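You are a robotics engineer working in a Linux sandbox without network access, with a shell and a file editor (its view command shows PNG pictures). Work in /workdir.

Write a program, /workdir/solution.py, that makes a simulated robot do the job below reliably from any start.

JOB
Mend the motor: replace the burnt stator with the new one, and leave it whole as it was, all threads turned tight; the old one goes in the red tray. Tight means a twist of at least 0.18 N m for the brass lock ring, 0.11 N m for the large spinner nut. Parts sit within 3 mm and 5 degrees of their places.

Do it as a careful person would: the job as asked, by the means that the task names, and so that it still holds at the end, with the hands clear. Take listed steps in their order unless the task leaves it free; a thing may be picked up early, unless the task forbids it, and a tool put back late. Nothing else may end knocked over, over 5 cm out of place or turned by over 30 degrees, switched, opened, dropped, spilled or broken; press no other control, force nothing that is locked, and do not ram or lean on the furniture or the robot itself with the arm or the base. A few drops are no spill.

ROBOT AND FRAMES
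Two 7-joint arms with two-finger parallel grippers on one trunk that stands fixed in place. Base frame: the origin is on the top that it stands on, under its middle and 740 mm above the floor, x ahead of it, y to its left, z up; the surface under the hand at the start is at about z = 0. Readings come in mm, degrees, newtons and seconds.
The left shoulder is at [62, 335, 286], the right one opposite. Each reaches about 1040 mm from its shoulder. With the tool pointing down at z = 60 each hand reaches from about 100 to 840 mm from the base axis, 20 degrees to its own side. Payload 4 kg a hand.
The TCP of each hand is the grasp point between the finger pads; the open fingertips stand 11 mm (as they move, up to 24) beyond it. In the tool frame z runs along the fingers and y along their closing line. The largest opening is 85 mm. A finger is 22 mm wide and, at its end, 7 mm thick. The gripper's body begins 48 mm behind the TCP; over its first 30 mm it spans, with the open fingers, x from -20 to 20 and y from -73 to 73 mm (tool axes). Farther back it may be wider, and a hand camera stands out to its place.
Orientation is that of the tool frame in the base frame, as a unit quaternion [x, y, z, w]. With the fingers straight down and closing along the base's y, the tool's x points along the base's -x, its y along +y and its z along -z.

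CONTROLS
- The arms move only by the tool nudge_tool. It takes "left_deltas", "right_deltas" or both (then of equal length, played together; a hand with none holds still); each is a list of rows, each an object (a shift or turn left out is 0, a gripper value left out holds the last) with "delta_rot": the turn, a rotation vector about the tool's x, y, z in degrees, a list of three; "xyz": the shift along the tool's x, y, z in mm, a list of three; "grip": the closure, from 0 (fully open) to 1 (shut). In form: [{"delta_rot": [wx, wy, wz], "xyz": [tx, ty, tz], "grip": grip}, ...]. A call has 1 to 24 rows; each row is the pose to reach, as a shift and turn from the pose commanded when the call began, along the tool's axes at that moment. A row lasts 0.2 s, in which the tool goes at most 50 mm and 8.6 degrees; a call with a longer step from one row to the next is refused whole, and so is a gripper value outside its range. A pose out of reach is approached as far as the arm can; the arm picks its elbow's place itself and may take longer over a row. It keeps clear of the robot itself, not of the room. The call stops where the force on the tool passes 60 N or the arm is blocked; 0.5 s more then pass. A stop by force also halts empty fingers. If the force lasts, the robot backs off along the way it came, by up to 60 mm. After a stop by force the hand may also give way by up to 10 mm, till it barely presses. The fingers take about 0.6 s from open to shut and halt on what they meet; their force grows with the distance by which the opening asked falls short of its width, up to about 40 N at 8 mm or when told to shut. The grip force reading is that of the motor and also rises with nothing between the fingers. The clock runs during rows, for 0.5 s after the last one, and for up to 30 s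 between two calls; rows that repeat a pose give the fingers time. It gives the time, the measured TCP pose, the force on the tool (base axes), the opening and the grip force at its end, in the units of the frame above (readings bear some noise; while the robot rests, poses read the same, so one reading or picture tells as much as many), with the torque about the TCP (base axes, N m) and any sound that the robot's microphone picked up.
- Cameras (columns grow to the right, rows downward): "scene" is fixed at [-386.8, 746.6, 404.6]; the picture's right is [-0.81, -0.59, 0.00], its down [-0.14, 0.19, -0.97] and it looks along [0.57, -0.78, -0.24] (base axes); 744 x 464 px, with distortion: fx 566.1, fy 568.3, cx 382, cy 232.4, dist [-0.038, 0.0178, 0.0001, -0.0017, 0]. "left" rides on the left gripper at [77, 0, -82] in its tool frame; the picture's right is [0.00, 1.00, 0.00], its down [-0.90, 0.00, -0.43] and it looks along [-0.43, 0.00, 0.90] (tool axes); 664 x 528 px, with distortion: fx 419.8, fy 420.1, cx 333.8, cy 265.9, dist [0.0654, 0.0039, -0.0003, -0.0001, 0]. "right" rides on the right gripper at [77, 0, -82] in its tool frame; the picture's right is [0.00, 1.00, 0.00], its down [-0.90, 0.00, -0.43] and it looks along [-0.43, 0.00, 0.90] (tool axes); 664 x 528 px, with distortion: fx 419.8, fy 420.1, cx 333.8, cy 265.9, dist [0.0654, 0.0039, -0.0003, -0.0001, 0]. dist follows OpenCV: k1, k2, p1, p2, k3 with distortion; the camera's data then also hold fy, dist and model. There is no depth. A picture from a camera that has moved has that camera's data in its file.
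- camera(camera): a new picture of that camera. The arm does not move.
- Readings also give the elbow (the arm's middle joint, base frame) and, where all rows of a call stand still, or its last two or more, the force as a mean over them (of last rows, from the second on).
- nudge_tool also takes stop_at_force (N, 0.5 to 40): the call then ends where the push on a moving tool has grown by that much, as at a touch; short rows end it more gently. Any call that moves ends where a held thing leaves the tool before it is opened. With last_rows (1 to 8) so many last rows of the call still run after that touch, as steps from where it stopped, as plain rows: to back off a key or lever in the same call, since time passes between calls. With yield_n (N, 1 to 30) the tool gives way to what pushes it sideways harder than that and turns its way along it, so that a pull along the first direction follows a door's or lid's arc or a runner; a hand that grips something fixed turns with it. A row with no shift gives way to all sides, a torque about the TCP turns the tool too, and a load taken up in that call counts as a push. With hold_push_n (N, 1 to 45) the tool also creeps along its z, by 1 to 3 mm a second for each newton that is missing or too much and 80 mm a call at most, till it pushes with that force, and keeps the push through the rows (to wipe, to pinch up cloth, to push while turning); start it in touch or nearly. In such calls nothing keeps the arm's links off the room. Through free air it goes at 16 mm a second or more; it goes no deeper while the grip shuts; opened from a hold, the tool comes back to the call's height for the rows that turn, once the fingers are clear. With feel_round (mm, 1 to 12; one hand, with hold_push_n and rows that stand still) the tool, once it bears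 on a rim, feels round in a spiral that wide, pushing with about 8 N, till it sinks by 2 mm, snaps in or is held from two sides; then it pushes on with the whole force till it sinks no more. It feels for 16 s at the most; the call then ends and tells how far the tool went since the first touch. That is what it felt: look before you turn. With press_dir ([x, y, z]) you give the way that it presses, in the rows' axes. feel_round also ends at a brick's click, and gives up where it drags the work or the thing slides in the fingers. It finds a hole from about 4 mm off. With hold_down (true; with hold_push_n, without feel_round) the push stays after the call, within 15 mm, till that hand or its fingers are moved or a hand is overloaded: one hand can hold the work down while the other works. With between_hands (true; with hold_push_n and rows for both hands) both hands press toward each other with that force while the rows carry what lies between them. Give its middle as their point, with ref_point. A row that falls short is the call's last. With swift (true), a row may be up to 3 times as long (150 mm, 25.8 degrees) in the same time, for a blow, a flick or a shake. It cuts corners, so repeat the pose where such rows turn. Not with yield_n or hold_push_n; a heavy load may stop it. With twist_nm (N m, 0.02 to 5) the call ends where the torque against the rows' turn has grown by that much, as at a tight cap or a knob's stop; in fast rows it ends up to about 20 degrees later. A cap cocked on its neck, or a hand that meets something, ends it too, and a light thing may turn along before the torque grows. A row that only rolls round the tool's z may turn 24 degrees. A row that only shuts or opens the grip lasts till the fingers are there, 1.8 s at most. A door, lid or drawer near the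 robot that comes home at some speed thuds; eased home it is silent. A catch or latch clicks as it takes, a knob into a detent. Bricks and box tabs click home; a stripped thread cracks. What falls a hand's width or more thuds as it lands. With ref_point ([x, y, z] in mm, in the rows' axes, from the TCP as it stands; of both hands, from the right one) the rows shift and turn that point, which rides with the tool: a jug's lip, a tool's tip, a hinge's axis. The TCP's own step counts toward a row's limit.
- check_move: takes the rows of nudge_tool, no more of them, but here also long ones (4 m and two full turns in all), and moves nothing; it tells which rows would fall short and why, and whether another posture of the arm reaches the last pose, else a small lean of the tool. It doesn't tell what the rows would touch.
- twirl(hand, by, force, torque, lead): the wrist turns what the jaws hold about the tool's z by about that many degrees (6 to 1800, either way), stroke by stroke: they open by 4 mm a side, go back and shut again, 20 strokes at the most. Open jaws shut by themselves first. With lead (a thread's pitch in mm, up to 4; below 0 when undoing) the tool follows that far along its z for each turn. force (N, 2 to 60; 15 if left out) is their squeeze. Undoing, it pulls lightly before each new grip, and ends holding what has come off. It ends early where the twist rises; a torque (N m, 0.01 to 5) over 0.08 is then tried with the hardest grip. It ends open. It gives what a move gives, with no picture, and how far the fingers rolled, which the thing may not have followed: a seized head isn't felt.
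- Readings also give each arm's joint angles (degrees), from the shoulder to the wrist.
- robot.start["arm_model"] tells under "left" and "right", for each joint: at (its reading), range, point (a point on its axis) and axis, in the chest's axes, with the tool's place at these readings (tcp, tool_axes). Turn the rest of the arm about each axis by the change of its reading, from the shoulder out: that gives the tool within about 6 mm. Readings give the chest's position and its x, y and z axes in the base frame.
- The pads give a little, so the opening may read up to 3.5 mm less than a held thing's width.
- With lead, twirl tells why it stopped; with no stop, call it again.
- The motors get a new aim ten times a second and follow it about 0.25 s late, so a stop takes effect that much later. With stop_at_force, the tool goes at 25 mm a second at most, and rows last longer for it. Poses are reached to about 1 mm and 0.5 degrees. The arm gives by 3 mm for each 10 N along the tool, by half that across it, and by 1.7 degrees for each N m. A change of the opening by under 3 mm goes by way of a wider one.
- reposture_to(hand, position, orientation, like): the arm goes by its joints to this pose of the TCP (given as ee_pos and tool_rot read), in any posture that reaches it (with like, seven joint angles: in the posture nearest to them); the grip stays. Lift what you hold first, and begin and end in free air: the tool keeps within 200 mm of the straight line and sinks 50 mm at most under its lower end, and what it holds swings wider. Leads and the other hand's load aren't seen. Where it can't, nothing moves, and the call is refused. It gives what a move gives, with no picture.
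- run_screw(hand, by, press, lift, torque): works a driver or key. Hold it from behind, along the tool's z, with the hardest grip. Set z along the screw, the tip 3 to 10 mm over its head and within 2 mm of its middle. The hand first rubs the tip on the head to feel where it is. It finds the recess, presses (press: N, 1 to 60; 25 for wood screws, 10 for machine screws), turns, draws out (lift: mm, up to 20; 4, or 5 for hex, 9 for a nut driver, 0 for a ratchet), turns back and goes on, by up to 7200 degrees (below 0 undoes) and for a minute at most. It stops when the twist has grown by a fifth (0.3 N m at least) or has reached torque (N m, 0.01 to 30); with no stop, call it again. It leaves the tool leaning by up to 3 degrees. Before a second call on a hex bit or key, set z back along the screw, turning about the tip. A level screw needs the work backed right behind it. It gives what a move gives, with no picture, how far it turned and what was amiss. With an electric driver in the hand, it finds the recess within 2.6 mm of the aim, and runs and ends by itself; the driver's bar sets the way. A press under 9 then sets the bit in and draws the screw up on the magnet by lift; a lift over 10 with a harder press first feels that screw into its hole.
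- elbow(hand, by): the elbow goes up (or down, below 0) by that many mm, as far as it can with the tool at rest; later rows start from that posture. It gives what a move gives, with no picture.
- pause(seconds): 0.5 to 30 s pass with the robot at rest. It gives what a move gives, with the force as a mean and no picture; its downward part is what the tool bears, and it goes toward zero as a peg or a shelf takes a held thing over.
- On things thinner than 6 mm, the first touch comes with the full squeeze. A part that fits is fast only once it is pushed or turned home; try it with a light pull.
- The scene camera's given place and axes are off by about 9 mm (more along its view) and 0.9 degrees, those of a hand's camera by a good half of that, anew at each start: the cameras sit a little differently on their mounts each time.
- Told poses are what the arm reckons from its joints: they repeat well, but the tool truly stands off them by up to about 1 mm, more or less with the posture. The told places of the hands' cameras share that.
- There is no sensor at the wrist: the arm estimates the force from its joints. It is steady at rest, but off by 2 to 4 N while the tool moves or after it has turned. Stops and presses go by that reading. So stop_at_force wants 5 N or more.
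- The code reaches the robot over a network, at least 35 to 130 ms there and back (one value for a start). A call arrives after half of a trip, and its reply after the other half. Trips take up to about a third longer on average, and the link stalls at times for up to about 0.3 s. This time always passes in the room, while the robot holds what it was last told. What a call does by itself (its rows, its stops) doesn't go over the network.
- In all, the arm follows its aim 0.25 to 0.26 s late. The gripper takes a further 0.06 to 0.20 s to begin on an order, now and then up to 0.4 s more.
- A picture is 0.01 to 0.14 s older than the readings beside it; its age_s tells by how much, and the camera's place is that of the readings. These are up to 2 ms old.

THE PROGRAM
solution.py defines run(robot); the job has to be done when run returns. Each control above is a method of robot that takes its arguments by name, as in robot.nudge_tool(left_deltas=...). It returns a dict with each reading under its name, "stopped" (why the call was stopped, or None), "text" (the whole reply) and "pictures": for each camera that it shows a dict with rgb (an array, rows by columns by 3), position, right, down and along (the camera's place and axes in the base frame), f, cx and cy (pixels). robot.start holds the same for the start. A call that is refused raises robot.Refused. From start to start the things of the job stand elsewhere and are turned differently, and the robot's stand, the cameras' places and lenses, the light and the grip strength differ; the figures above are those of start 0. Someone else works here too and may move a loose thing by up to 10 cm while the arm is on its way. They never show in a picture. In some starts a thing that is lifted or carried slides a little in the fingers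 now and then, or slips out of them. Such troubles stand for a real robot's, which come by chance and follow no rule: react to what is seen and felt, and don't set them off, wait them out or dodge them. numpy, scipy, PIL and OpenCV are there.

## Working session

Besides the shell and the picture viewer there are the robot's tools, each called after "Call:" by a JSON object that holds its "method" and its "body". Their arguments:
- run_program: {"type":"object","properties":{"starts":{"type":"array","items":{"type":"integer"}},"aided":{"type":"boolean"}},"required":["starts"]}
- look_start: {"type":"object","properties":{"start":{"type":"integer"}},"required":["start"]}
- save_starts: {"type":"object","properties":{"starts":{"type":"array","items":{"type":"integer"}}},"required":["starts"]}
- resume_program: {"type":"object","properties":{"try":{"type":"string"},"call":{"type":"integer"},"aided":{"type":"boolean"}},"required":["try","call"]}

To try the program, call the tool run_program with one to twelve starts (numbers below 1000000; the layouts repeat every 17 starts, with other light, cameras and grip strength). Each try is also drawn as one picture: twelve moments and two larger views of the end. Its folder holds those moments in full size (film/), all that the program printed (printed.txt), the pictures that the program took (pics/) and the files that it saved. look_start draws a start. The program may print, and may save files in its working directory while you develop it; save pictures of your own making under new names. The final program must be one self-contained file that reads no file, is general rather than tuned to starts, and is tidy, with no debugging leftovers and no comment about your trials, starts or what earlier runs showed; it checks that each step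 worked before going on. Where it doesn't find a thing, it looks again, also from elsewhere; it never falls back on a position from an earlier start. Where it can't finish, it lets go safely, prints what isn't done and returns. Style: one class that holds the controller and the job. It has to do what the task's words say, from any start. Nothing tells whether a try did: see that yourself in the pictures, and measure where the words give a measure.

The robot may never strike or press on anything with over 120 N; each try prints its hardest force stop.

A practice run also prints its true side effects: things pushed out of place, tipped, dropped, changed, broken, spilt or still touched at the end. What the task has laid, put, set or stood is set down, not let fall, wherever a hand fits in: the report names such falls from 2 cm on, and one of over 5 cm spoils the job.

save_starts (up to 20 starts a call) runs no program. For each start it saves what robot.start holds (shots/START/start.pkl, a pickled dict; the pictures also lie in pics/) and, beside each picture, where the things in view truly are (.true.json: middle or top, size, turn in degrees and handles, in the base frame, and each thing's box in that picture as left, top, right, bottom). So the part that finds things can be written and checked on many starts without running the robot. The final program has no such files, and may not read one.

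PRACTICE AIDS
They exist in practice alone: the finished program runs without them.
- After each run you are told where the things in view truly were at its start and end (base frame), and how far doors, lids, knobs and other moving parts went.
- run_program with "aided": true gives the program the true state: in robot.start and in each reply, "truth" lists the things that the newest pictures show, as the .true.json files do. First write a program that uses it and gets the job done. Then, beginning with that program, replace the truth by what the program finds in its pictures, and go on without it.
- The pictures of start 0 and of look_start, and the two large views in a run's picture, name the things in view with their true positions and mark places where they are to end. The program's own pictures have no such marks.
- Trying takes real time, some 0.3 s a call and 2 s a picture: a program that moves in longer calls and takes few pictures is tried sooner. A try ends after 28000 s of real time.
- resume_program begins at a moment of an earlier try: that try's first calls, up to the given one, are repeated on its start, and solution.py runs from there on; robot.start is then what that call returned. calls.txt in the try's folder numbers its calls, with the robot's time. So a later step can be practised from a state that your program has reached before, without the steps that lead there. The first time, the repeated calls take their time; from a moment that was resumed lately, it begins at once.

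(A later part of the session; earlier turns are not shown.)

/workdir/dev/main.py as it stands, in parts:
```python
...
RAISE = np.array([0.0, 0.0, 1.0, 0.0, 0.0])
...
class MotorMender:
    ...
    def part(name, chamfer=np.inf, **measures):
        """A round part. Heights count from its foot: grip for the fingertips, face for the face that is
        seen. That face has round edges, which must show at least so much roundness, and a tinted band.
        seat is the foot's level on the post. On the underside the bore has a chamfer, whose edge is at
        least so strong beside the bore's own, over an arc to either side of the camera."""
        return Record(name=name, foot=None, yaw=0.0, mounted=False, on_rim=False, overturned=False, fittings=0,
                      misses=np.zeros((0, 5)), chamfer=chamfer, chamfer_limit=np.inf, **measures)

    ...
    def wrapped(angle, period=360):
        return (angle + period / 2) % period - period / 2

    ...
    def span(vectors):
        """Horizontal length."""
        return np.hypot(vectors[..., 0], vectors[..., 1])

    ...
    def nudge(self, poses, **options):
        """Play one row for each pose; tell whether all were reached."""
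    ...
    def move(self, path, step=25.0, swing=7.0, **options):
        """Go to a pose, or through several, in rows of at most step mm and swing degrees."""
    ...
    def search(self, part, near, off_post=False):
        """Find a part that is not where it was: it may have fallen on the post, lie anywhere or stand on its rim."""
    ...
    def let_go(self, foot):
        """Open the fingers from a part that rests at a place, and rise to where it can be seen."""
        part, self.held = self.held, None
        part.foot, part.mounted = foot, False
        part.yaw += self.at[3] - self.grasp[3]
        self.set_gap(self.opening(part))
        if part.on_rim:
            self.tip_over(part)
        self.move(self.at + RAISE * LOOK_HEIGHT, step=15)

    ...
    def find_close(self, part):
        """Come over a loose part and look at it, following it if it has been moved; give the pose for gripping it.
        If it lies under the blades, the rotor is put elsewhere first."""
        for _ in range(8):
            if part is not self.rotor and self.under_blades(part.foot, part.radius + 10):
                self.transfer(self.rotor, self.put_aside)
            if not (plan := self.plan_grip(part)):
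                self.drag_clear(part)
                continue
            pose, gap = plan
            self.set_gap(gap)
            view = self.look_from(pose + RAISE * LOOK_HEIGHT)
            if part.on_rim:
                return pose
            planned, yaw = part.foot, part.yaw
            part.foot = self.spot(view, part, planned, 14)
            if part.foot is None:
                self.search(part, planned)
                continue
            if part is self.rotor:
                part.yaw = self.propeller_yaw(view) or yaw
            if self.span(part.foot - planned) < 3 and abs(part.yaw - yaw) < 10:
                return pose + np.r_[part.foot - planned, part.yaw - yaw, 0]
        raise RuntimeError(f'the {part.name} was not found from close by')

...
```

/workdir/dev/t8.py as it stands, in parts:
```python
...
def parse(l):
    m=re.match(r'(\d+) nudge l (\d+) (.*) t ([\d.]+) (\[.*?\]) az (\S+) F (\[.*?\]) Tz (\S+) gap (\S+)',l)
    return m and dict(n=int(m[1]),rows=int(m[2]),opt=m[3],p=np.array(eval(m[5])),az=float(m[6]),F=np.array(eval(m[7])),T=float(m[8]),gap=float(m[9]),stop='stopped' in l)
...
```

```bash
cd /workdir/dev && export OMP_NUM_THREADS=1 && cat seg2.py && cat e10.py && cat wrap.py && cat drops.py && python3 drops.py 042
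```

```text
import sys,re
run,call=sys.argv[1:3]; n=int(sys.argv[3]) if len(sys.argv)>3 else 30
L=open(f'/workdir/runs/{run}/log.txt').read().splitlines()
i=next(k for k,l in enumerate(L) if l.startswith('DROP') and l.endswith(' '+call)); out=[]
for l in L[i:]:
    if l.startswith('RESULT'): out.append(l); break
    if re.match(r'\d+ ',l):
        m=re.match(r'(\d+) (\w+) .*? t [\d.]+ (\[.*?\]) az (\S+) F (\[.*?\]).*gap (\S+) gf \S+ q \[.*?\](.*)',l)
        if m and (m[7].strip() and 'stop' in m[7].lower() or 'reach' in (m[7] if m else '')): out.append(f'{m[1]} {m[3]} F{m[5]} gap {m[6]} {m[7][:50]}')
        elif m and ' l 1 ' in l and float(m[6])<84: out.append(f'{m[1]} gap {m[6]}')
    elif 'SPOT' in l:
        if 'd None' in l and (not re.search(r'reach (14|10|8) ',l)): continue
        out.append(re.sub(r' +',' ',re.sub(r"SPOT [a-z ]+ pic|'|\.0\b|, yaw.*",'',l.replace("'",''))))
    elif l.startswith(('< best','< find_as','> tip','> put_','> search','DROP')): out.append(re.sub(r' +',' ',l))
print('==',run); print(' | '.join(out[:n]))

_transfer = MotorMender.transfer
def drop(s):
    part, g = s.held, s.dice
    if abs(s.grasp[4]) > 3:
        s.put_aside(); return False
    seat = s.motor.centre + UP * (POST_TOP + 8)
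    pose = s.best_pose(s.carry_poses([seat], s.headings(seat, 5)), s.body(s.opening(part)), 'x', ['post'])
    path = s.route(pose); r = s.span(path[:, :3] - seat); k = int(np.argmax(r < g.uniform(8, 80)))
    s.move(path[:k + 1], step=18)
    s.set_gap(2 * part.radius + 8); s.move(s.at + 40 * RAISE); s.set_gap(0)
    s.robot.say('DROP', part.name, s.at, 'call', s.robot.n)
    s.holding()
    return True
def transfer(s, part, put):
    if put == s.put_on_post and part is not s.rotor:
        s.dice = np.random.default_rng(int(abs(s.white[0]) * 1e6) + part.seat)
        for k in range(3):
            _transfer(s, part, lambda: drop(s)); n = s.robot.n
            try:
                _transfer(s, part, s.put_aside if k < 2 else put); s.robot.say('RESULT ok', part.name, s.robot.n - n)
            except (RuntimeError, ValueError) as e:
                s.robot.say('RESULT FAIL', part.name, s.robot.n - n, e); print('FAIL', e); s.withdraw(); return
        return
    return _transfer(s, part, put)
MotorMender.transfer = transfer
def tighten_ring(s): raise RuntimeError('end')
MotorMender.tighten_ring = tighten_ring


# ======== practice wrapper ========
import pickle, time, traceback
np.set_printoptions(precision=1, suppress=True, linewidth=250)
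class Proxy:
    def __init__(s, r):
        s.r = r; s.start = dict(r.start); s.start.setdefault('arm_model', {'left': {'point': [[60., 330., 0]]}, 'right': {'point': [[60., -330., 0]]}}); s.Refused = r.Refused; s.n = 0; s.f = open('log.txt', 'w'); s.truth = {}; s.hand = 'left'; s.pics = 0
    def say(s, *a): print(*a, file=s.f, flush=True)
    def __getattr__(s, name):
        def call(**kw):
            s.n += 1
            o = getattr(s.r, name)(**kw)
            if name == 'camera':
                s.pics += 1
                t = o.get('truth') or []
                s.truth = {e['name']: e for e in (t['things'] if isinstance(t, dict) else t)}
                s.say(s.n, 'camera pic', s.pics - 1)
                return o
            if name == 'check_move': s.say(s.n, name, o['text'][:200]); return o
            h = s.hand = kw.get('hand') or ('right' if 'right_deltas' in kw else 'left' if 'left_deltas' in kw else s.hand)
            extra = [ln[:170] for ln in o['text'].split('\n') if ln and not ln.startswith(('left_', 'right_', 'chest', 'clock', 'truth', 'left joints', 'right joints'))]
            ax = Rotation.from_quat(o[h + '_tool_rot']).as_matrix()
            s.say(s.n, name[:5], h[0], len(kw.get(h + '_deltas', [])), {k: v for k, v in kw.items() if 'deltas' not in k and k not in ('position', 'orientation', 'like', 'hand')} or '', 't', o['clock'], o[h + '_ee_pos'], 'az %.1f' % np.degrees(np.arctan2(ax[0, 1], -ax[1, 1])), 'F', o[h + '_contact_force'], 'Tz', o[h + '_torque'][2], 'gap', o[h + '_finger_gap'], 'gf', o[h + '_grip_force'], 'q', np.round(o[h + '_joint angles']).astype(int).tolist(), *extra)
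            return o
        return call
TRUE = {'rotor': 'rotor bell', 'lock ring': 'brass lock ring', 'collar': 'white spacer collar'}
class Dev(MotorMender):
    def look(s):
        v = super().look(); v.index = s.robot.pics - 1; v.truth = s.robot.truth
        s.views.append(dict(vars(v), picture={k: x for k, x in v.picture.items() if k != 'rgb'}))
        return v
    def spot(s, view, part, foot, reach, *a, **k):
        r = super().spot(view, part, foot, reach, *a, **k)
        t = next((e for n, e in view.truth.items() if part.name in n and 'centre' in e), None)
        s.robot.say('   SPOT', part.name, 'pic', view.index, 'exp', np.array(foot), 'reach', round(reach), 'd', None if r is None else (r - foot)[:2], 'true', t and (t['centre'], t['foot_top_z'][0], 'tilt', t['tilt'], 'yaw', t['yaw']))
        s.spots.append((view.index, part.name, np.array(foot), reach, r, t, s.held is part))
        return r
def _trace(name):
    def f(s, *a, **k):
        s.robot.say('>', name, *[getattr(x, 'name', getattr(x, '__name__', '')) for x in a])
        r = getattr(MotorMender, name)(s, *a, **k)
        if r is not None and not isinstance(r, Record): s.robot.say('<', name, r)
        return r
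    setattr(Dev, name, f)
for _n in 'transfer pick_loose pick_mounted put_aside put_in_tray put_on_post search slid thread_on ring_twist tighten_ring spin_plan stroke_range calibrate propeller_yaw best_pose withdraw tray_stands search_tray snap_home twist_held tighten_nut tip_over find_askew drag_clear turn_over upside_down chamfer_shown'.split():
    if hasattr(MotorMender, _n): _trace(_n)
def run(robot):
    d = Dev(Proxy(robot)); d.views = []; d.spots = []; t = time.process_time()
    try: d.run()
    except Exception: print(traceback.format_exc()[-900:])
    print('calls', d.robot.n, 'pics', d.robot.pics, 'cpu %.0f' % (time.process_time() - t))
    pickle.dump(dict(views=d.views, spots=d.spots, state={k: getattr(d, k, None) for k in ('mount_error', 'white', 'motor', 'leaflet', 'tray', 'first_yaw')}), open('log.pkl', 'wb'))
import glob,re,sys
ok=bad=0
for f in sorted(glob.glob(f'/workdir/runs/{sys.argv[1]}*/log.txt')):
    L=open(f).read().splitlines()
    m=re.search(r"SPOT lock ring pic \d+ exp \[ *(\S+) +(\S+)",'\n'.join(L)); mx,my=(round(float(v),-1) for v in m.groups())
    for i,l in enumerate(L):
        if l.startswith('DROP'):
            name=re.match(r'DROP (.*?) \[',l).group(1); j=next((k for k in range(i,len(L)) if L[k].startswith('RESULT')),len(L)-1)
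            t=next((eval(re.search(r'true (.*)',x).group(1)) for x in L[i:j] if f'SPOT {name}' in x and 'true (' in x),None)
            good='RESULT ok' in L[j]; ok+=good; bad+=not good
            n=int(re.search(r' (\d+)',L[j]).group(1))
            tags=[w for w in ('drag_clear','transfer rotor','find_askew','turn_over','hardest') for x in L[i:j] if x.startswith('> '+w)]; tags={w:tags.count(w) for w in tags}
            if len(sys.argv)>2 or not good or n>34 or tags:
                print(f.split('/')[-2],'call',l.split()[-1],t and ([t[0][0]-mx,t[0][1]-my,t[0][2]],t[3]),L[j][7:100],tags)
print('ok',ok,'failed',bad)
042_start0 call 183 ([-72.0, -27.0, 9.0], 180) ok new stator 62 {'turn_over': 1}
042_start0 call 331 ([-10.0, -34.0, 13.0], 0) ok collar 35 {}
042_start1 call 124 ([-86.0, -167.0, 21.0], 121) FAIL new stator 22 the arm was stopped on its way {}
042_start1 call 219 ([-30.0, -41.0, 13.0], 180) ok collar 63 {'turn_over': 1}
042_start1 call 353 ([-41.0, -18.0, 15.0], 180) ok lock ring 58 {'turn_over': 1}
042_start13 call 160 ([66.0, 119.0, 9.0], 0) ok new stator 34 {'transfer rotor': 1}
042_start13 call 245 ([99.0, 8.0, 18.0], 144) ok new stator 103 {'turn_over': 1}
042_start13 call 377 ([24.0, 51.0, 22.0], 90) FAIL collar 194 there is no room to reach the collar {'drag_clear': 1, 'transfer rotor': 1, 'find_askew': 5}
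042_start14 call 129 ([-89.0, 122.0, 20.0], 90) ok new stator 57 {'find_askew': 1}
042_start14 call 225 ([17.0, 97.0, 20.0], 90) ok new stator 59 {'find_askew': 1}
042_start14 call 324 ([-7.0, 32.0, 13.0], 180) FAIL collar 78 the collar was not found from close by {}
042_start14 call 415 ([7.0, 41.0, 18.0], 19) ok lock ring 57 {'find_askew': 1}
042_start14 call 484 ([-78.0, 34.0, 12.0], 90) ok lock ring 58 {'find_askew': 1}
042_start14 call 553 ([8.0, 48.0, 18.0], 15) FAIL lock ring 281 the lock ring was not found from close by {'find_askew': 2}
042_start2 call 183 ([-2.0, -38.0, 37.0], 28) ok new stator 35 {}
042_start2 call 230 ([-6.0, 33.0, 13.0], 180) FAIL collar 78 the collar was not found from close by {}
042_start2 call 378 ([-37.0, -44.0, 22.0], 90) ok lock ring 97 {'find_askew': 1, 'turn_over': 1}
042_start3 call 125 ([11.0, -141.0, 13.0], 12) FAIL new stator 85 the new stator was not found from close by {}
042_start3 call 302 None FAIL collar 567 the collar could not be brought to its place {'drag_clear': 3, 'find_askew': 15}
042_start4 call 209 ([-57.0, -20.0, 17.0], 26) FAIL new stator 76 the new stator was not found from close by {}
042_start4 call 326 ([-14.0, -71.0, 9.0], 144) FAIL collar 182 the collar was not found from close by {}
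042_start4 call 591 ([-20.0, -31.0, 15.0], 180) FAIL lock ring 76 the lock ring was not found from close by {'drag_clear': 8}
042_start5 call 198 ([37.0, 30.0, 19.0], 180) ok new stator 57 {'turn_over': 1}
042_start5 call 295 ([-2.0, 69.0, 11.0], 138) FAIL collar 81 the collar was not found from close by {}
042_start5 call 389 ([64.0, 14.0, 12.0], 90) ok lock ring 56 {'find_askew': 1}
042_start5 call 498 ([48.0, 0.0, 15.0], 180) ok lock ring 84 {'turn_over': 1}
042_start6 call 196 ([-30.0, -214.0, 20.0], 90) FAIL new stator 29 there is no room to reach the new stator {'drag_clear': 1, 'find_askew': 1}
042_start6 call 297 ([29.0, -38.0, 13.0], 0) ok collar 35 {}
042_start6 call 418 ([-18.0, -35.0, 15.0], 0) ok lock ring 44 {'drag_clear': 1}
042_start7 call 128 ([-73.0, -45.0, 9.0], 180) ok new stator 34 {'transfer rotor': 1}
042_start7 call 173 ([17.0, -356.0, 20.0], 90) FAIL new stator 28 the new stator was not found {'find_askew': 1}
042_start7 call 285 ([-33.0, -48.0, 13.0], 180) ok collar 60 {'turn_over': 1}
042_start7 call 415 ([56.0, 68.0, 10.0], 148) ok lock ring 137 {'find_askew': 1, 'turn_over': 1}
042_start8 call 129 ([-224.0, -160.0, 20.0], 90) ok new stator 60 {'find_askew': 1}
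042_start8 call 200 ([-56.0, -22.0, 17.0], 27) FAIL new stator 91 the new stator was not found from close by {'transfer rotor': 1}
042_start8 call 304 ([-19.0, -27.0, 13.0], 180) FAIL collar 90 the collar was not found from close by {'drag_clear': 8, 'transfer rotor': 1}
042_start8 call 407 None FAIL lock ring 75 the lock ring was not found from close by {}
042_start9 call 167 ([117.0, -96.0, 20.0], 90) ok new stator 131 {'find_askew': 3}
042_start9 call 340 ([31.0, -56.0, 19.0], 0) ok new stator 35 {'transfer rotor': 1}
042_start9 call 443 ([36.0, -39.0, 13.0], 180) ok collar 73 {'turn_over': 1}
042_start9 call 556 ([89.0, -65.0, 12.0], 90) ok lock ring 58 {'find_askew': 1}
042_start9 call 625 ([55.0, -29.0, 12.0], 134) ok lock ring 74 {'turn_over': 1}
ok 72 failed 16
```

```bash
cd /workdir/dev && diff main_v6.py main.py | head -300
```

```text
33a34,35
> TERMINAL = np.array([0.0, -52.0, 18.0])
> TERMINAL_HALF = (10.0, 6.0)
108c110
<                       chamfer=chamfer, chamfer_limit=np.inf, **measures)
---
>                       misses=np.zeros((0, 5)), chamfer=chamfer, chamfer_limit=np.inf, **measures)
150a153,155
>     def under_blades(self, points, margin):
>         return self.over(Record(centre=self.rotor.foot, yaw=self.rotor.yaw), points, np.add((BLADE_LENGTH, 10), margin))
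> 
152c157
<         """The place under a point where a loose part would rest."""
---
>         """The place under a point where a loose part would rest; one that overlaps the plate rests on it."""
154c159
<         if self.over(self.motor, point, PLATE_HALF):
---
>         if self.over(self.motor, point, np.add(PLATE_HALF, 8)):
258a264,268
>     @staticmethod
>     def depth_in(mask):
>         """How far each cell of the map lies inside a mask."""
>         return ndimage.distance_transform_edt(mask) * MAP_CELL
> 
260c270,271
<         """Height maps of everything that the hand must not touch, widened by each of MARGINS."""
---
>         """Height maps of everything that the hand must not touch, widened by each of MARGINS.
>         While the rotor is held, loose parts count as tall, so that its blades are not put over them."""
278c289,290
<             shapes.append((self.over(self.motor, cells, PLATE_HALF), PLATE_TOP))
---
>             terminal = self.over(self.motor, cells - self.turned(TERMINAL, self.motor.yaw), TERMINAL_HALF)
>             shapes += [(self.over(self.motor, cells, PLATE_HALF), PLATE_TOP), (terminal, TERMINAL[2])]
281c293
<                 shapes += [(away < 25, 22.0), (away < 8, POST_TOP)]
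---
>                 shapes += [(away < 22, self.rotor.seat), (away < 8, POST_TOP)]
285c297,298
<             shapes.append((self.span(cells - part.foot) < part.radius, part.foot[2] + part.height))
---
>             height = BLADE_LEVEL if self.held is self.rotor and not part.mounted else part.height
>             shapes.append((self.span(cells - part.foot) < part.radius, part.foot[2] + height))
287,288c300
<                 blades = self.over(Record(centre=part.foot, yaw=part.yaw), cells, (BLADE_LENGTH + 2, 12))
<                 shapes.append((blades, part.foot[2] + BLADE_LEVEL + 6))
---
>                 shapes.append((self.under_blades(cells, 2), part.foot[2] + BLADE_LEVEL + 6))
477c489
<     def tinted(image, tint, cell=MAP_CELL):
---
>     def tinted(image, tint, cell=MAP_CELL, least_saturation=0.42):
487c499
<         return ((hue - low) % 360 < high - low) & (saturation > 0.42) & (value > 35)
---
>         return ((hue - low) % 360 < high - low) & (saturation > least_saturation) & (value > 35)
639c651,653
<         ground = self.relief()[3]
---
>         ground = self.relief()
>         inland = self.depth_in(ndimage.binary_fill_holes(self.bare | (ground[3] > 0))) > 14
>         points = self.cells + UP * (part.radius + PLATE_TOP * self.over(self.motor, self.cells, PLATE_HALF)[..., None])
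642,643c656,659
<             image, seen = self.colours(view, self.cells + UP * part.radius)
<             odd = np.where(self.bare & (ground == 0), ~self.bench_coloured(image, seen), self.tinted(image, part.tint))
---
>             image, seen = self.colours(view, points)
>             tint = self.tinted(image, part.tint, least_saturation=0.25).astype(np.uint8)
>             odd = np.where(self.bare & (ground[3] == 0), ~self.bench_coloured(image, seen),
>                            cv2.morphologyEx(tint, cv2.MORPH_CLOSE, self.disc(0.7 * part.height)))
645c661,662
<         patches = ((votes > 0.5) & (ground <= PLATE_TOP)).astype(np.uint8)
---
>         patches = ((votes > 0.5) & inland & (ground[0] <= PLATE_TOP)).astype(np.uint8)
>         patches = cv2.morphologyEx(patches, cv2.MORPH_CLOSE, self.disc(4))
647,648c664,666
<         for middle, length, width, yaw in self.rectangles(cv2.morphologyEx(patches, cv2.MORPH_CLOSE, self.disc(4))):
<             misfit = abs(length - 2 * part.radius) + abs(width - part.height) / 3 + self.span(middle - near) / 20
---
>         for middle, length, width, yaw in self.rectangles(patches):
>             misfit = (abs(length - 2 * part.radius) + abs(width - part.height - 4) / 2 + self.span(middle - near) / 30
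>                       + 5 * (self.span(part.misses[:, :3] - middle) < 25).sum())
686a705,711
>     def find_terminal(self, views):
>         """Tell the plate's two ends apart by the green terminal block."""
>         yaws = self.motor.yaw + np.array([0, 180])
>         ends = self.motor.centre + self.turned(self.patch(TERMINAL, 4, 2).reshape(-1, 3), yaws[:, None])
>         samples = [self.colours(view, ends) for view in views]
>         self.motor.yaw = yaws[np.argmax(sum((image @ [-1, 2, -1] * seen).sum(1) for image, seen in samples))]
> 
723a749
>         self.find_terminal(close)
822c848,849
<         return (self.move(pose + RAISE * (part.face - part.grip + 5), step=15)
---
>         top = 2 * part.radius if part.on_rim else part.face
>         return (self.move(pose + RAISE * (top - part.grip + 5), step=15)
877c904
<         start = self.at + RAISE * 1.4 * part.radius
---
>         start = self.grasp_poses(part, [self.at[3]])[0] + RAISE * 1.4 * part.radius
885,888c912,915
<         """A pose and an opening for gripping a loose part; narrower and more askew where it lies in a corner."""
<         wide = self.opening(part)
<         for gap, step, offsets, margin in ((wide, 10, (0,), 4), (wide - 6, 5, (0, -4, 4, -8, 8), 2)):
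<             headings, tilts = self.headings(part.foot, step), range(-40, 41, step)
---
>         """A pose and an opening for gripping a loose part, or None if it is hemmed in. In a corner the
>         grip is narrower and more askew, and a part that stands on its rim there is taken by its top."""
>         for tight, step, offsets, margin in ((False, 10, (0,), 4), (True, 5, (0, -4, 4, -8, 8), 2)):
>             shape, headings, tilts = part, self.headings(part.foot, step), range(-40, 41, step)
890c917,918
<                 headings, tilts = part.yaw + np.add.outer([-720, -360, 0, 360, 720], ROTOR_GRIPS).ravel(), (0, -10, 10)
---
>                 headings = part.yaw + np.add.outer([-720, -360, 0, 360, 720], ROTOR_GRIPS).ravel()
>                 tilts = range(-20, 21, 10) if tight else (0, -10, 10)
892a921,923
>                 if tight:
>                     top = 2 * part.radius
>                     shape = Record(foot=part.foot, radius=part.height / 2 + 2, grip=top - 12, face=top)
895c926,927
<             poses, body = self.grasp_poses(part, headings, tilts, offsets), self.hand_points(gap)
---
>             gap = self.opening(shape) - 6 * tight
>             poses, body = self.grasp_poses(shape, headings, tilts, offsets), self.hand_points(gap)
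897,898c929,935
<                 break
<         cost = 0.4 * np.abs(self.frame(poses).inv().apply(part.foot + UP * part.grip - poses[:, :3])[:, 0])
---
>                 cost = 0.4 * np.abs(self.frame(poses).inv().apply(part.foot + UP * shape.grip - poses[:, :3])[:, 0])
>                 cost += 10 * (np.abs(self.wrapped(poses[:, 3:4] - part.misses[:, 3], 180)) < 25).sum(1)
>                 return self.best_pose(poses, body, f'grip the {part.name}', [part.name], cost=cost), gap
>         return None
> 
>     def drag_clear(self, part):
>         """Slide a small part that is hemmed in toward freer ground, with the shut fingertips lightly on its top."""
900,901c937,954
<             cost += 0.08 * np.abs(self.wrapped(poses[:, 3] - part.yaw - self.rotor_grip))
<         return self.best_pose(poses, body, f'grip the {part.name}', [part.name], cost=cost), gap
---
>             raise RuntimeError('there is no room to grip the rotor')
>         level = self.depth_in(np.abs(self.relief([part.name, 'bracket'])[0] - part.foot[2]) < 5)
>         room = np.minimum(level, part.radius + 8) + 0.5 * np.minimum(self.depth_in(self.relief()[0] <= POST_TOP), 90)
>         goal, _ = self.peak(room * (np.abs(self.span(self.cells - part.foot) - 22) < 8), self.cells)
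>         slide = np.r_[goal[:2] - part.foot[:2], 0, 0, 0]
>         touch = UP * part.face + slide[:3] * 0.6 * part.radius / self.span(slide)
>         tips = Record(foot=part.foot + (UP * 2 * part.radius if part.on_rim else touch), radius=0, grip=0, face=0)
>         poses = self.grasp_poses(tips, self.headings(goal), range(-40, 41, 10), (0, -PAD_HALF_WIDTH, PAD_HALF_WIDTH))
>         body = self.hand_points(0)
>         pose = self.best_pose(poses, body, f'reach the {part.name}', [part.name],
>                               cost=100.0 * (self.slack(poses + slide, body, [part.name]) == 0))
>         self.set_gap(0)
>         self.travel(pose + RAISE * CARRY_HEIGHT)
>         self.feel(pose[2] - 8, 7)
>         self.move([self.at - RAISE * 2, self.at - RAISE * 2 + slide], step=2, stop_at_force=25)
>         self.sync()
>         part.misses = np.vstack([part.misses, pose])
>         self.search(part, goal, off_post=True)
904,906c957,965
<         """Come over a loose part and look at it, following it if it has been moved; give the pose for gripping it."""
<         for _ in range(6):
<             pose, gap = self.plan_grip(part)
---
>         """Come over a loose part and look at it, following it if it has been moved; give the pose for gripping it.
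>         If it lies under the blades, the rotor is put elsewhere first."""
>         for _ in range(8):
>             if part is not self.rotor and self.under_blades(part.foot, part.radius + 10):
>                 self.transfer(self.rotor, self.put_aside)
>             if not (plan := self.plan_grip(part)):
>                 self.drag_clear(part)
>                 continue
>             pose, gap = plan
923c982
<         """Pick a part up from where it lies; tell whether it is held."""
---
>         """Pick a part up from where it lies; tell whether it is held. A grip that misses is noted and avoided."""
925,927c984,992
<         held = self.reach_down(part, pose) and self.close_on(part)
<         self.move(pose + RAISE * (CARRY_HEIGHT if held else LOOK_HEIGHT), step=8)
<         return self.holding()
---
>         if self.reach_down(part, pose) and self.close_on(part):
>             if self.feel(pose[2] + CARRY_HEIGHT, 15) or not self.holding():
>                 part.misses = np.zeros((0, 5))
>                 return self.holding()
>             self.held = None
>             self.set_gap(self.opening(part))
>         part.misses = np.vstack([part.misses, pose])
>         self.search(part, part.foot, off_post=True)
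>         return False
949c1014
<         room = ndimage.distance_transform_edt(self.bare & (self.relief()[0] == 0))[::8, ::8] * MAP_CELL
---
>         room = self.depth_in(self.bare & (self.relief()[0] == 0))[::8, ::8]
```

```bash
cd /workdir/dev && python3 seg2.py 042_start2 230 22 && python3 seg2.py 042_start14 324 16 && python3 seg2.py 042_start4 209 16 && python3 seg2.py 042_start5 295 16 && python3 seg2.py 042_start3 125 16
```

```text
== 042_start2
DROP collar [167.8 -56.1 130.7 -73.8 -0.1] call 230 | > search collar  | < best_pose [167.8 -56.1 200. -74.4 0. ] | < best_pose [167.8 -56.1 200. 15.6 0. ] |  45 exp [241.9 -35.4 0. ] reach 252 d [-91.1 -31.8] true ([154, -67, 13], 10, tilt, 180 |  45 exp [150.8 -67.2 10. ] reach 10 d [3.3 1.3] true ([154, -67, 13], 10, tilt, 180 | < best_pose [154. -65.9 34.8 -76.6 0. ] | 237 gap 39.4 |  46 exp [154. -65.9 10. ] reach 14 d None true ([154, -67, 13], 10, tilt, 180 | > search collar  | < best_pose [154. -65.9 200. -76.6 0. ] | < best_pose [154. -65.9 200. 13.4 0. ] |  48 exp [229.1 -47.9 0. ] reach 251 d [-77.9 -18.7] true ([154, -67, 13], 10, tilt, 180 |  48 exp [151.2 -66.6 10. ] reach 10 d [2.8 0.7] true ([154, -67, 13], 10, tilt, 180 | < best_pose [154.1 -65.9 34.8 -76.6 0. ] | 246 gap 39.1 |  49 exp [154.1 -65.9 10. ] reach 14 d None true ([154, -67, 13], 10, tilt, 180 | > search collar  | < best_pose [154.1 -65.9 200. -76.6 0. ] | < best_pose [154.1 -65.9 200. 13.4 0. ] |  51 exp [229.2 -47.4 0. ] reach 251 d [-78. -19.2] true ([154, -67, 13], 10, tilt, 180 |  51 exp [151.2 -66.6 10. ] reach 10 d [2.8 0.6] true ([154, -67, 13], 10, tilt, 180
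== 042_start14
DROP collar [ 116.5 -173.8 130.6 -75.1 -0. ] call 324 | > search collar  | < best_pose [ 116.5 -173.8 200. -83.6 0. ] | < best_pose [ 116.5 -173.8 200. 6.4 0. ] |  69 exp [ 193.2 -165.9 0. ] reach 251 d [-41.8 -2.4] true ([153, -168, 13], 10, tilt, 180 |  69 exp [ 151.4 -168.3 10. ] reach 10 d [1.5 0.1] true ([153, -168, 13], 10, tilt, 180 | < best_pose [ 153. -168.2 34.8 -79.5 0. ] | 331 gap 39.3 |  70 exp [ 153. -168.2 10. ] reach 14 d None true ([153, -168, 13], 10, tilt, 180 | > search collar  | < best_pose [ 153. -168.2 200. -79.5 0. ] | < best_pose [ 153. -168.2 200. 10.5 0. ] |  72 exp [ 229.1 -153.8 0. ] reach 251 d [-78.5 -15.4] true ([153, -168, 13], 10, tilt, 180 |  72 exp [ 150.6 -169.2 10. ] reach 10 d [2.8 0.6] true ([153, -168, 13], 10, tilt, 180 | < best_pose [ 153.4 -168.6 34.8 -79.4 0. ] | 340 gap 39.6
== 042_start4
DROP new stator [138.8 -39.8 134. -77.1 0. ] call 209 | > search new stator  | < best_pose [138.8 -39.8 200. -78. 0. ] |  35 exp [ 155.1 -114.8 0. ] reach 251 d [-57.3 96.7] true ([103, -20, 17], -2, tilt, 26 |  35 exp [ 97.7 -18.1 0. ] reach 10 d [ 1.3 -0.2] true ([103, -20, 17], -2, tilt, 26 | < best_pose [101. -18.3 26.5 1.4 -15. ] | 214 gap 48.3 |  36 exp [ 99. -18.3 -0. ] reach 14 d None true ([103, -20, 17], -2, tilt, 26 | > search new stator  | < best_pose [ 99. -18.3 200. -83.6 0. ] |  37 exp [107.2 -94.2 0. ] reach 252 d [-7.6 75.2] true ([103, -20, 17], -2, tilt, 26 |  37 exp [ 99.6 -19. 0. ] reach 10 d [-0.2 0.3] true ([103, -20, 17], -2, tilt, 26 | < best_pose [101.3 -18.9 26.5 -3.6 -15. ] | 223 gap 48.3 |  38 exp [ 99.4 -18.7 -0. ] reach 14 d None true ([103, -20, 17], -2, tilt, 26 | > search new stator 
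== 042_start5
DROP collar [178.9 -38.4 111.3 -71.3 0.1] call 295 | > search collar  | < best_pose [178.9 -38.4 200. -72.1 0. ] | < best_pose [178.9 -38.4 200. 17.9 0. ] | < best_pose [ 178.9 -38.4 280. -152.1 0. ] |  56 exp [110.6 -73.6 0. ] reach 311 d [48.8 44.6] true ([158, -31, 11], -1, tilt, 138 |  56 exp [159.3 -29. 10. ] reach 10 d [-1.3 -1.4] true ([158, -31, 11], -1, tilt, 138 | < best_pose [158. -30.4 34.8 -74.8 0. ] | 305 gap 39.7 |  57 exp [158. -30.4 10. ] reach 14 d None true ([158, -31, 11], -1, tilt, 138 | > search collar  | < best_pose [158. -30.4 200. -74.8 0. ] | < best_pose [158. -30.4 200. 15.2 0. ] |  59 exp [232.7 -9.5 0. ] reach 251 d [-76. -21.9] true ([158, -31, 11], -1, tilt, 138 |  59 exp [156.7 -31.4 10. ] reach 10 d [ 3.3 -0.4] true ([158, -31, 11], -1, tilt, 138 | < best_pose [160. -31.8 34.8 -74.5 0. ]
== 042_start3
DROP new stator [159.6 -17.2 144.4 -73.7 -0. ] call 125 | > search new stator  | < best_pose [159.6 -17.2 200. -74. 0. ] | < best_pose [159.6 -17.2 200. 16. 0. ] |  19 exp [233.3 3.7 0. ] reach 251 d [ -61.9 -147.8] true ([171, -141, 13], -1, tilt, 12 |  19 exp [ 171.4 -144.1 0. ] reach 10 d [-0.1 -0.2] true ([171, -141, 13], -1, tilt, 12 | < best_pose [ 171.2 -144.4 24.4 -76.8 0. ] | 132 gap 53.9 |  20 exp [ 171.2 -144.4 -0. ] reach 14 d None true ([171, -141, 13], -1, tilt, 12 | > search new stator  | < best_pose [ 171.2 -144.4 200. -76.8 0. ] | < best_pose [ 171.2 -144.4 200. 13.2 0. ] |  22 exp [ 246.2 -126.2 0. ] reach 251 d [-74.9 -15.9] true ([171, -141, 13], -1, tilt, 12 |  22 exp [ 171.2 -142.1 0. ] reach 10 d [-0.1 0.2] true ([171, -141, 13], -1, tilt, 12 | < best_pose [ 171.2 -142. 24.4 -76.7 0. ] | 141 gap 53.9
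```

```bash
cd /workdir/runs && awk '/^DROP.* 591$/{f=1} f' 042_start4/log.txt | grep -v "d None" | cut -c1-230 | sed -e 's/Tz.*gap/gap/' -e 's/gf.*q \[[^]]*\]//' | head -50
```

```text
DROP lock ring [141.2 -32.  145.  -77.5  -0. ] call 591
> search lock ring 
592 nudge l 2  t 1012.3 [141.3, -32.3, 150.5] az -77.4 F [-1.5, 2.6, -1.1] gap 0.0 
593 nudge l 1  t 1014.0 [141.3, -32.3, 150.5] az -77.4 F [-1.5, 2.4, -1.3] gap 85.3 
> best_pose   
< best_pose [141.2 -32.  200.  -77.4   0. ]
594 nudge l 3  t 1015.4 [141.9, -31.7, 200.7] az -77.5 F [1.2, 1.3, -1.5] gap 85.3 
595 camera pic 131
   SPOT lock ring pic 131 exp [ 158.6 -106.5    0. ] reach 252 d [-19.   77.8] true ([140.0, -31.0, 15.0], 10.0, 'tilt', 180, 'yaw', 80.0)
   SPOT lock ring pic 131 exp [139.6 -28.8  10. ] reach 10 d [ 0.7 -2.8] true ([140.0, -31.0, 15.0], 10.0, 'tilt', 180, 'yaw', 80.0)
> pick_loose lock ring
> drag_clear lock ring
> best_pose    
< best_pose [151.1 -43.   43.  -73.6   0. ]
596 nudge l 1  t 1018.6 [141.8, -31.8, 200.4] az -77.5 F [0.7, 1.3, -1.1] gap 0.0 
597 nudge l 6  t 1020.7 [151.5, -43.5, 64.4] az -73.6 F [0.1, 3.0, 1.3] gap 0.0 
598 nudge l 13 {'stop_at_force': 7} t 1023.5 [151.5, -43.1, 44.0] az -73.6 F [-1.8, 0.0, -0.8] gap 0.0  stopped in row 11 (left hand): the force on the tool changed by as much as was as
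599 nudge l 5 {'stop_at_force': 7} t 1024.7 [151.6, -43.2, 44.0] az -73.6 F [0.1, 0.3, 0.4] gap 0.0  stopped in row 3 (left hand): the force on the tool changed by as much as was asked
600 nudge l 16 {'stop_at_force': 25} t 1028.5 [178.6, -46.5, 41.7] az -73.7 F [1.8, -1.9, 0.1] gap 0.0 
> search lock ring 
601 nudge l 6  t 1030.3 [178.5, -46.1, 150.5] az -73.7 F [1.5, -1.7, 0.1] gap 0.0 
602 nudge l 1  t 1031.7 [178.5, -46.1, 150.3] az -73.7 F [1.9, -2.0, 0.0] gap 85.3 
> best_pose   
< best_pose [167.2 -34.6 200.  -73.6   0. ]
603 nudge l 3  t 1033.5 [167.2, -34.4, 199.9] az -73.7 F [0.5, -1.2, -1.5] gap 85.3 
604 camera pic 132
   SPOT lock ring pic 132 exp [ 189.  -108.1    0. ] reach 252 d [-50.4  79.6] true ([140.0, -31.0, 15.0], 10.0, 'tilt', 180, 'yaw', 80.0)
   SPOT lock ring pic 132 exp [138.6 -28.4  10. ] reach 10 d [ 1.8 -2.9] true ([140.0, -31.0, 15.0], 10.0, 'tilt', 180, 'yaw', 80.0)
> drag_clear lock ring
> best_pose    
< best_pose [151.2 -42.9  43.  -73.6   0. ]
605 nudge l 1  t 1036.8 [167.3, -34.5, 199.7] az -73.7 F [1.4, -1.7, -1.8] gap 0.0 
606 nudge l 7  t 1039.1 [151.0, -42.2, 65.3] az -73.7 F [-0.8, -2.6, -0.7] gap 0.0 
607 nudge l 14 {'stop_at_force': 7} t 1042.0 [151.1, -41.9, 43.8] az -73.7 F [3.1, 1.7, 1.9] gap 0.0  stopped in row 11 (left hand): the force on the tool changed by as much as was asked
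608 nudge l 5 {'stop_at_force': 7} t 1043.2 [151.1, -42.3, 43.8] az -73.7 F [-0.9, 0.5, 0.8] gap 0.0  stopped in row 3 (left hand): the force on the tool changed by as much as was asked
609 nudge l 16 {'stop_at_force': 25} t 1047.1 [178.0, -46.1, 41.5] az -73.7 F [0.4, 0.0, 0.0] gap 0.0 
> search lock ring 
610 nudge l 6  t 1048.9 [178.1, -45.6, 150.2] az -73.7 F [0.8, -0.3, -1.0] gap 0.0 
611 nudge l 1  t 1050.3 [178.3, -45.6, 150.3] az -73.7 F [1.4, -0.7, -1.1] gap 85.3 
> best_pose   
< best_pose [167.4 -34.6 200.  -73.6   0. ]
612 nudge l 3  t 1052.1 [166.4, -34.4, 200.1] az -73.3 F [1.2, 0.0, -1.4] gap 85.3 
613 camera pic 133
   SPOT lock ring pic 133 exp [ 188.3 -108.2    0. ] reach 252 d [-49.7  79.9] true ([140.0, -31.0, 15.0], 10.0, 'tilt', 180, 'yaw', 80.0)
   SPOT lock ring pic 133 exp [138.5 -28.3  10. ] reach 10 d [ 1.9 -3. ] true ([140.0, -31.0, 15.0], 10.0, 'tilt', 180, 'yaw', 80.0)
> drag_clear lock ring
> best_pose    
< best_pose [151.2 -42.8  43.  -73.6   0. ]
614 nudge l 1  t 1055.4 [166.6, -34.4, 199.8] az -73.3 F [0.4, 0.8, -0.6] gap 0.0 
615 nudge l 7  t 1057.7 [151.3, -42.6, 65.2] az -73.7 F [-0.2, -0.3, -0.5] gap 0.0 
```

```bash
cd /workdir/runs && awk '/^DROP.* 124$/{f=1} f' 042_start1/log.txt | grep -v "d None" | cut -c1-300 | sed -e 's/Tz.*gap/gap/'  | head -42
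```

```text
DROP new stator [ 147.  -110.3  145.4  -86.4    0.3] call 124
> search new stator 
125 nudge l 2  t 251.7 [147.1, -109.6, 149.7] az -86.5 F [-3.4, -3.3, -0.2] gap 0.0 gf 25.7 q [70, 29, -12, 100, 7, 51, 1]
126 nudge l 1  t 253.1 [147.0, -110.5, 149.7] az -86.5 F [-2.6, -2.9, -1.4] gap 85.1 gf 0.1 q [70, 29, -12, 100, 7, 51, 1]
> best_pose   
< best_pose [ 147.  -110.3  200.   -78.8    0. ]
127 nudge l 4  t 255.2 [146.6, -109.8, 200.2] az -78.9 F [-3.5, -2.2, -0.3] gap 85.1 gf 0.1 q [71, 25, -11, 95, 5, 60, -5]
128 camera pic 18
> best_pose   
< best_pose [ 147.  -110.3  200.    11.2    0. ]
129 nudge l 14  t 259.7 [147.3, -110.3, 200.1] az 11.4 F [-4.1, -2.4, 0.5] gap 85.1 gf 0.1 q [86, 25, 11, 96, -5, 60, -85]
130 camera pic 19
> best_pose   
< best_pose [ 147.  -110.3  280.  -158.8    0. ]
131 nudge l 13  t 263.9 [147.0, -109.8, 242.4] az -77.3 F [-3.2, -2.4, 0.6] gap 85.1 gf 0.0 q [73, 23, -8, 90, 3, 67, -4]
132 nudge l 13  t 267.1 [147.4, -109.5, 280.1] az -158.9 F [-0.3, 1.0, 0.1] gap 85.1 gf 0.0 q [60, 23, -28, 86, 11, 74, 70]
133 camera pic 20
134 nudge l 7  t 270.0 [153.8, -104.7, 330.4] az -124.3 F [-1.3, 0.6, 0.5] gap 85.1 gf 0.1 q [57, 17, -22, 84, 1, 75, 46]
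135 nudge l 6  t 271.8 [160.1, -100.1, 380.5] az -90.0 F [-1.7, -1.1, -1.1] gap 85.1 gf 0.1 q [58, 8, -18, 87, -1, 71, 14]
136 camera pic 21
   SPOT new stator pic 21 exp [ 160.2 -153.5    0. ] reach 400 d [-103.2 -112. ] true ([57.0, -266.0, 9.0], 0.0, 'tilt', 180, 'yaw', 130.0)
   SPOT new stator pic 21 exp [  57.  -265.5    0. ] reach 10 d [ 0. -0.] true ([57.0, -266.0, 9.0], 0.0, 'tilt', 180, 'yaw', 130.0)
> pick_loose new stator
> best_pose    
< best_pose [  63.9 -253.8   26.5   59.7  -15. ]
137 nudge l 1  t 274.7 [160.2, -100.1, 380.3] az -90.0 F [-1.5, -0.9, -0.8] gap 48.3 gf 0.0 q [58, 8, -18, 87, -1, 71, 14]
138 nudge l 3  t 276.2 [161.8, -104.8, 365.9] az -83.7 F [-1.9, -1.7, -0.3] gap 48.3 gf 0.1 q [62, 11, -18, 84, 2, 74, 5]
139 nudge l 7  t 278.2 [140.4, -120.9, 293.1] az -45.2 F [-4.7, -2.8, 1.6] gap 48.3 gf 0.0 q [74, 21, -9, 83, 4, 75, -38]
140 nudge l 12  t 281.2 [87.5, -199.9, 150.5] az 26.2 F [-4.9, -3.3, -0.2] gap 48.3 gf 0.1 q [83, 36, 3, 86, -14, 56, -100]
141 nudge l 6  t 282.7 [70.7, -236.7, 123.9] az 49.7 F [-4.7, -3.2, 0.5] gap 48.3 gf 0.0 q [88, 39, 8, 88, -21, 46, -119] left hand out of reach, approached as far as the arm can: row 4 (row 4: the arm would meet the other arm; short by 7.0 mm and 3.0 degrees)
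142 nudge l 3  t 283.5 [70.7, -236.6, 122.8] az 49.7 F [-5.2, -3.3, 0.6] gap 48.3 gf 0.1 q [88, 39, 8, 88, -21, 46, -119] left hand out of reach, approached as far as the arm can: row 1 (row 1: the arm would meet the other arm; short by 15.0 mm and 3.0 degrees)
143 nudge l 3  t 284.7 [70.7, -236.6, 123.0] az 49.7 F [-5.1, -3.3, 0.8] gap 48.3 gf 0.1 q [88, 39, 8, 88, -21, 46, -119] left hand out of reach, approached as far as the arm can: row 1 (row 1: the arm would meet the other arm; short by 11.0 mm and 5.0 degrees)
144 nudge l 3  t 285.5 [70.7, -236.7, 123.0] az 49.7 F [-5.4, -3.4, 0.7] gap 48.3 gf 0.0 q [88, 39, 8, 88, -21, 46, -119] left hand out of reach, approached as far as the arm can: row 1 (row 1: the arm would meet the other arm; short by 15.0 mm and 3.0 degrees)
145 nudge l 3  t 286.7 [70.8, -236.6, 123.0] az 49.7 F [-5.4, -3.5, 0.6] gap 48.3 gf 0.1 q [88, 39, 8, 88, -21, 46, -119] left hand out of reach, approached as far as the arm can: row 1 (row 1: the arm would meet the other arm; short by 11.0 mm and 5.0 degrees)
146 nudge l 3  t 287.5 [70.8, -236.6, 123.0] az 49.7 F [-5.2, -3.7, 0.7] gap 48.3 gf 0.0 q [88, 39, 8, 88, -21, 46, -119] left hand out of reach, approached as far as the arm can: row 1 (row 1: the arm would meet the other arm; short by 15.0 mm and 3.0 degrees)
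RESULT FAIL new stator 22 the arm was stopped on its way
> withdraw
147 nudge l 7  t 288.4 [70.5, -236.5, 124.6] az 49.7 F [-4.8, -3.4, 1.1] gap 48.3 gf 0.0 q [88, 39, 8, 88, -21, 46, -119] left hand out of reach, approached as far as the arm can: row 1 (row 1: the arm would meet the other arm; short by 21.0 mm and 0.0 degrees)
> transfer collar f
> pick_loose collar
> best_pose    
< best_pose [ 133.7 -229.7   24.8   -2.5    0. ]
```

```bash
cd /workdir/dev && cat ed.py && python3 - <<'EOF'
import re
s=open('main.py').read()
def sub(a,b):
    global s
    assert s.count(a)==1,(s.count(a),a)
    s=s.replace(a,b)
sub("""                cost += 10 * (np.abs(self.wrapped(poses[:, 3:4] - part.misses[:, 3], 180)) < 25).sum(1)
""","""                cost += 10 * (np.abs(self.wrapped(poses[:, 3:4] - part.misses[:, 3], 180)) < 25).sum(1)
                if part is self.rotor:
                    cost += 0.08 * np.abs(self.wrapped(poses[:, 3] - part.yaw - self.rotor_grip))
""")
sub('''        If it lies under the blades, the rotor is put elsewhere first."""
        for _ in range(8):''','''        If it lies under the blades, the rotor is put elsewhere first."""
        hidden = False
        for _ in range(8):''')
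sub('''            if part.on_rim:
                return pose
            planned, yaw''','''            if part.on_rim or hidden:
                return pose
            planned, yaw''')
sub('''                self.search(part, planned)
                continue
''','''                self.search(part, planned)
                hidden = self.span(part.foot - planned) < 4
                continue
''')
sub('''        self.move([self.at - RAISE * 2, self.at - RAISE * 2 + slide], step=2, stop_at_force=25)
''','''        self.nudge([self.at + share * slide for share in np.linspace(-0.5, 1, 24).clip(0)], hold_push_n=8)
''')
open('main.py','w').write(s)
EOF
cat main.py e10.py wrap.py > ../solution.py; python3 -c "import ast;ast.parse(open('/workdir/solution.py').read())"; awk 'length>120' main.py
```

```text
import re
P='/workdir/dev/main.py'
def load(): return open(P).read()
def sub(old,new,count=1):
    s=load(); assert s.count(old)>=1,('missing',old); assert count!=1 or s.count(old)==1,('many',old)
    open(P,'w').write(s.replace(old,new))
def method(name,new):
    """Replace a whole method (with its decorators) by new text."""
    s=load(); m=re.search(r'(    @\w+\n)?    def %s\(.*?(?=\n    (?:@|def |# ---)|\n\ndef )'%name,s,re.S); assert m,name
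    new=new.strip('\n'); open(P,'w').write(s[:m.start()]+(new+'\n' if new else '')+s[m.end()+(0 if new else 1):])
```

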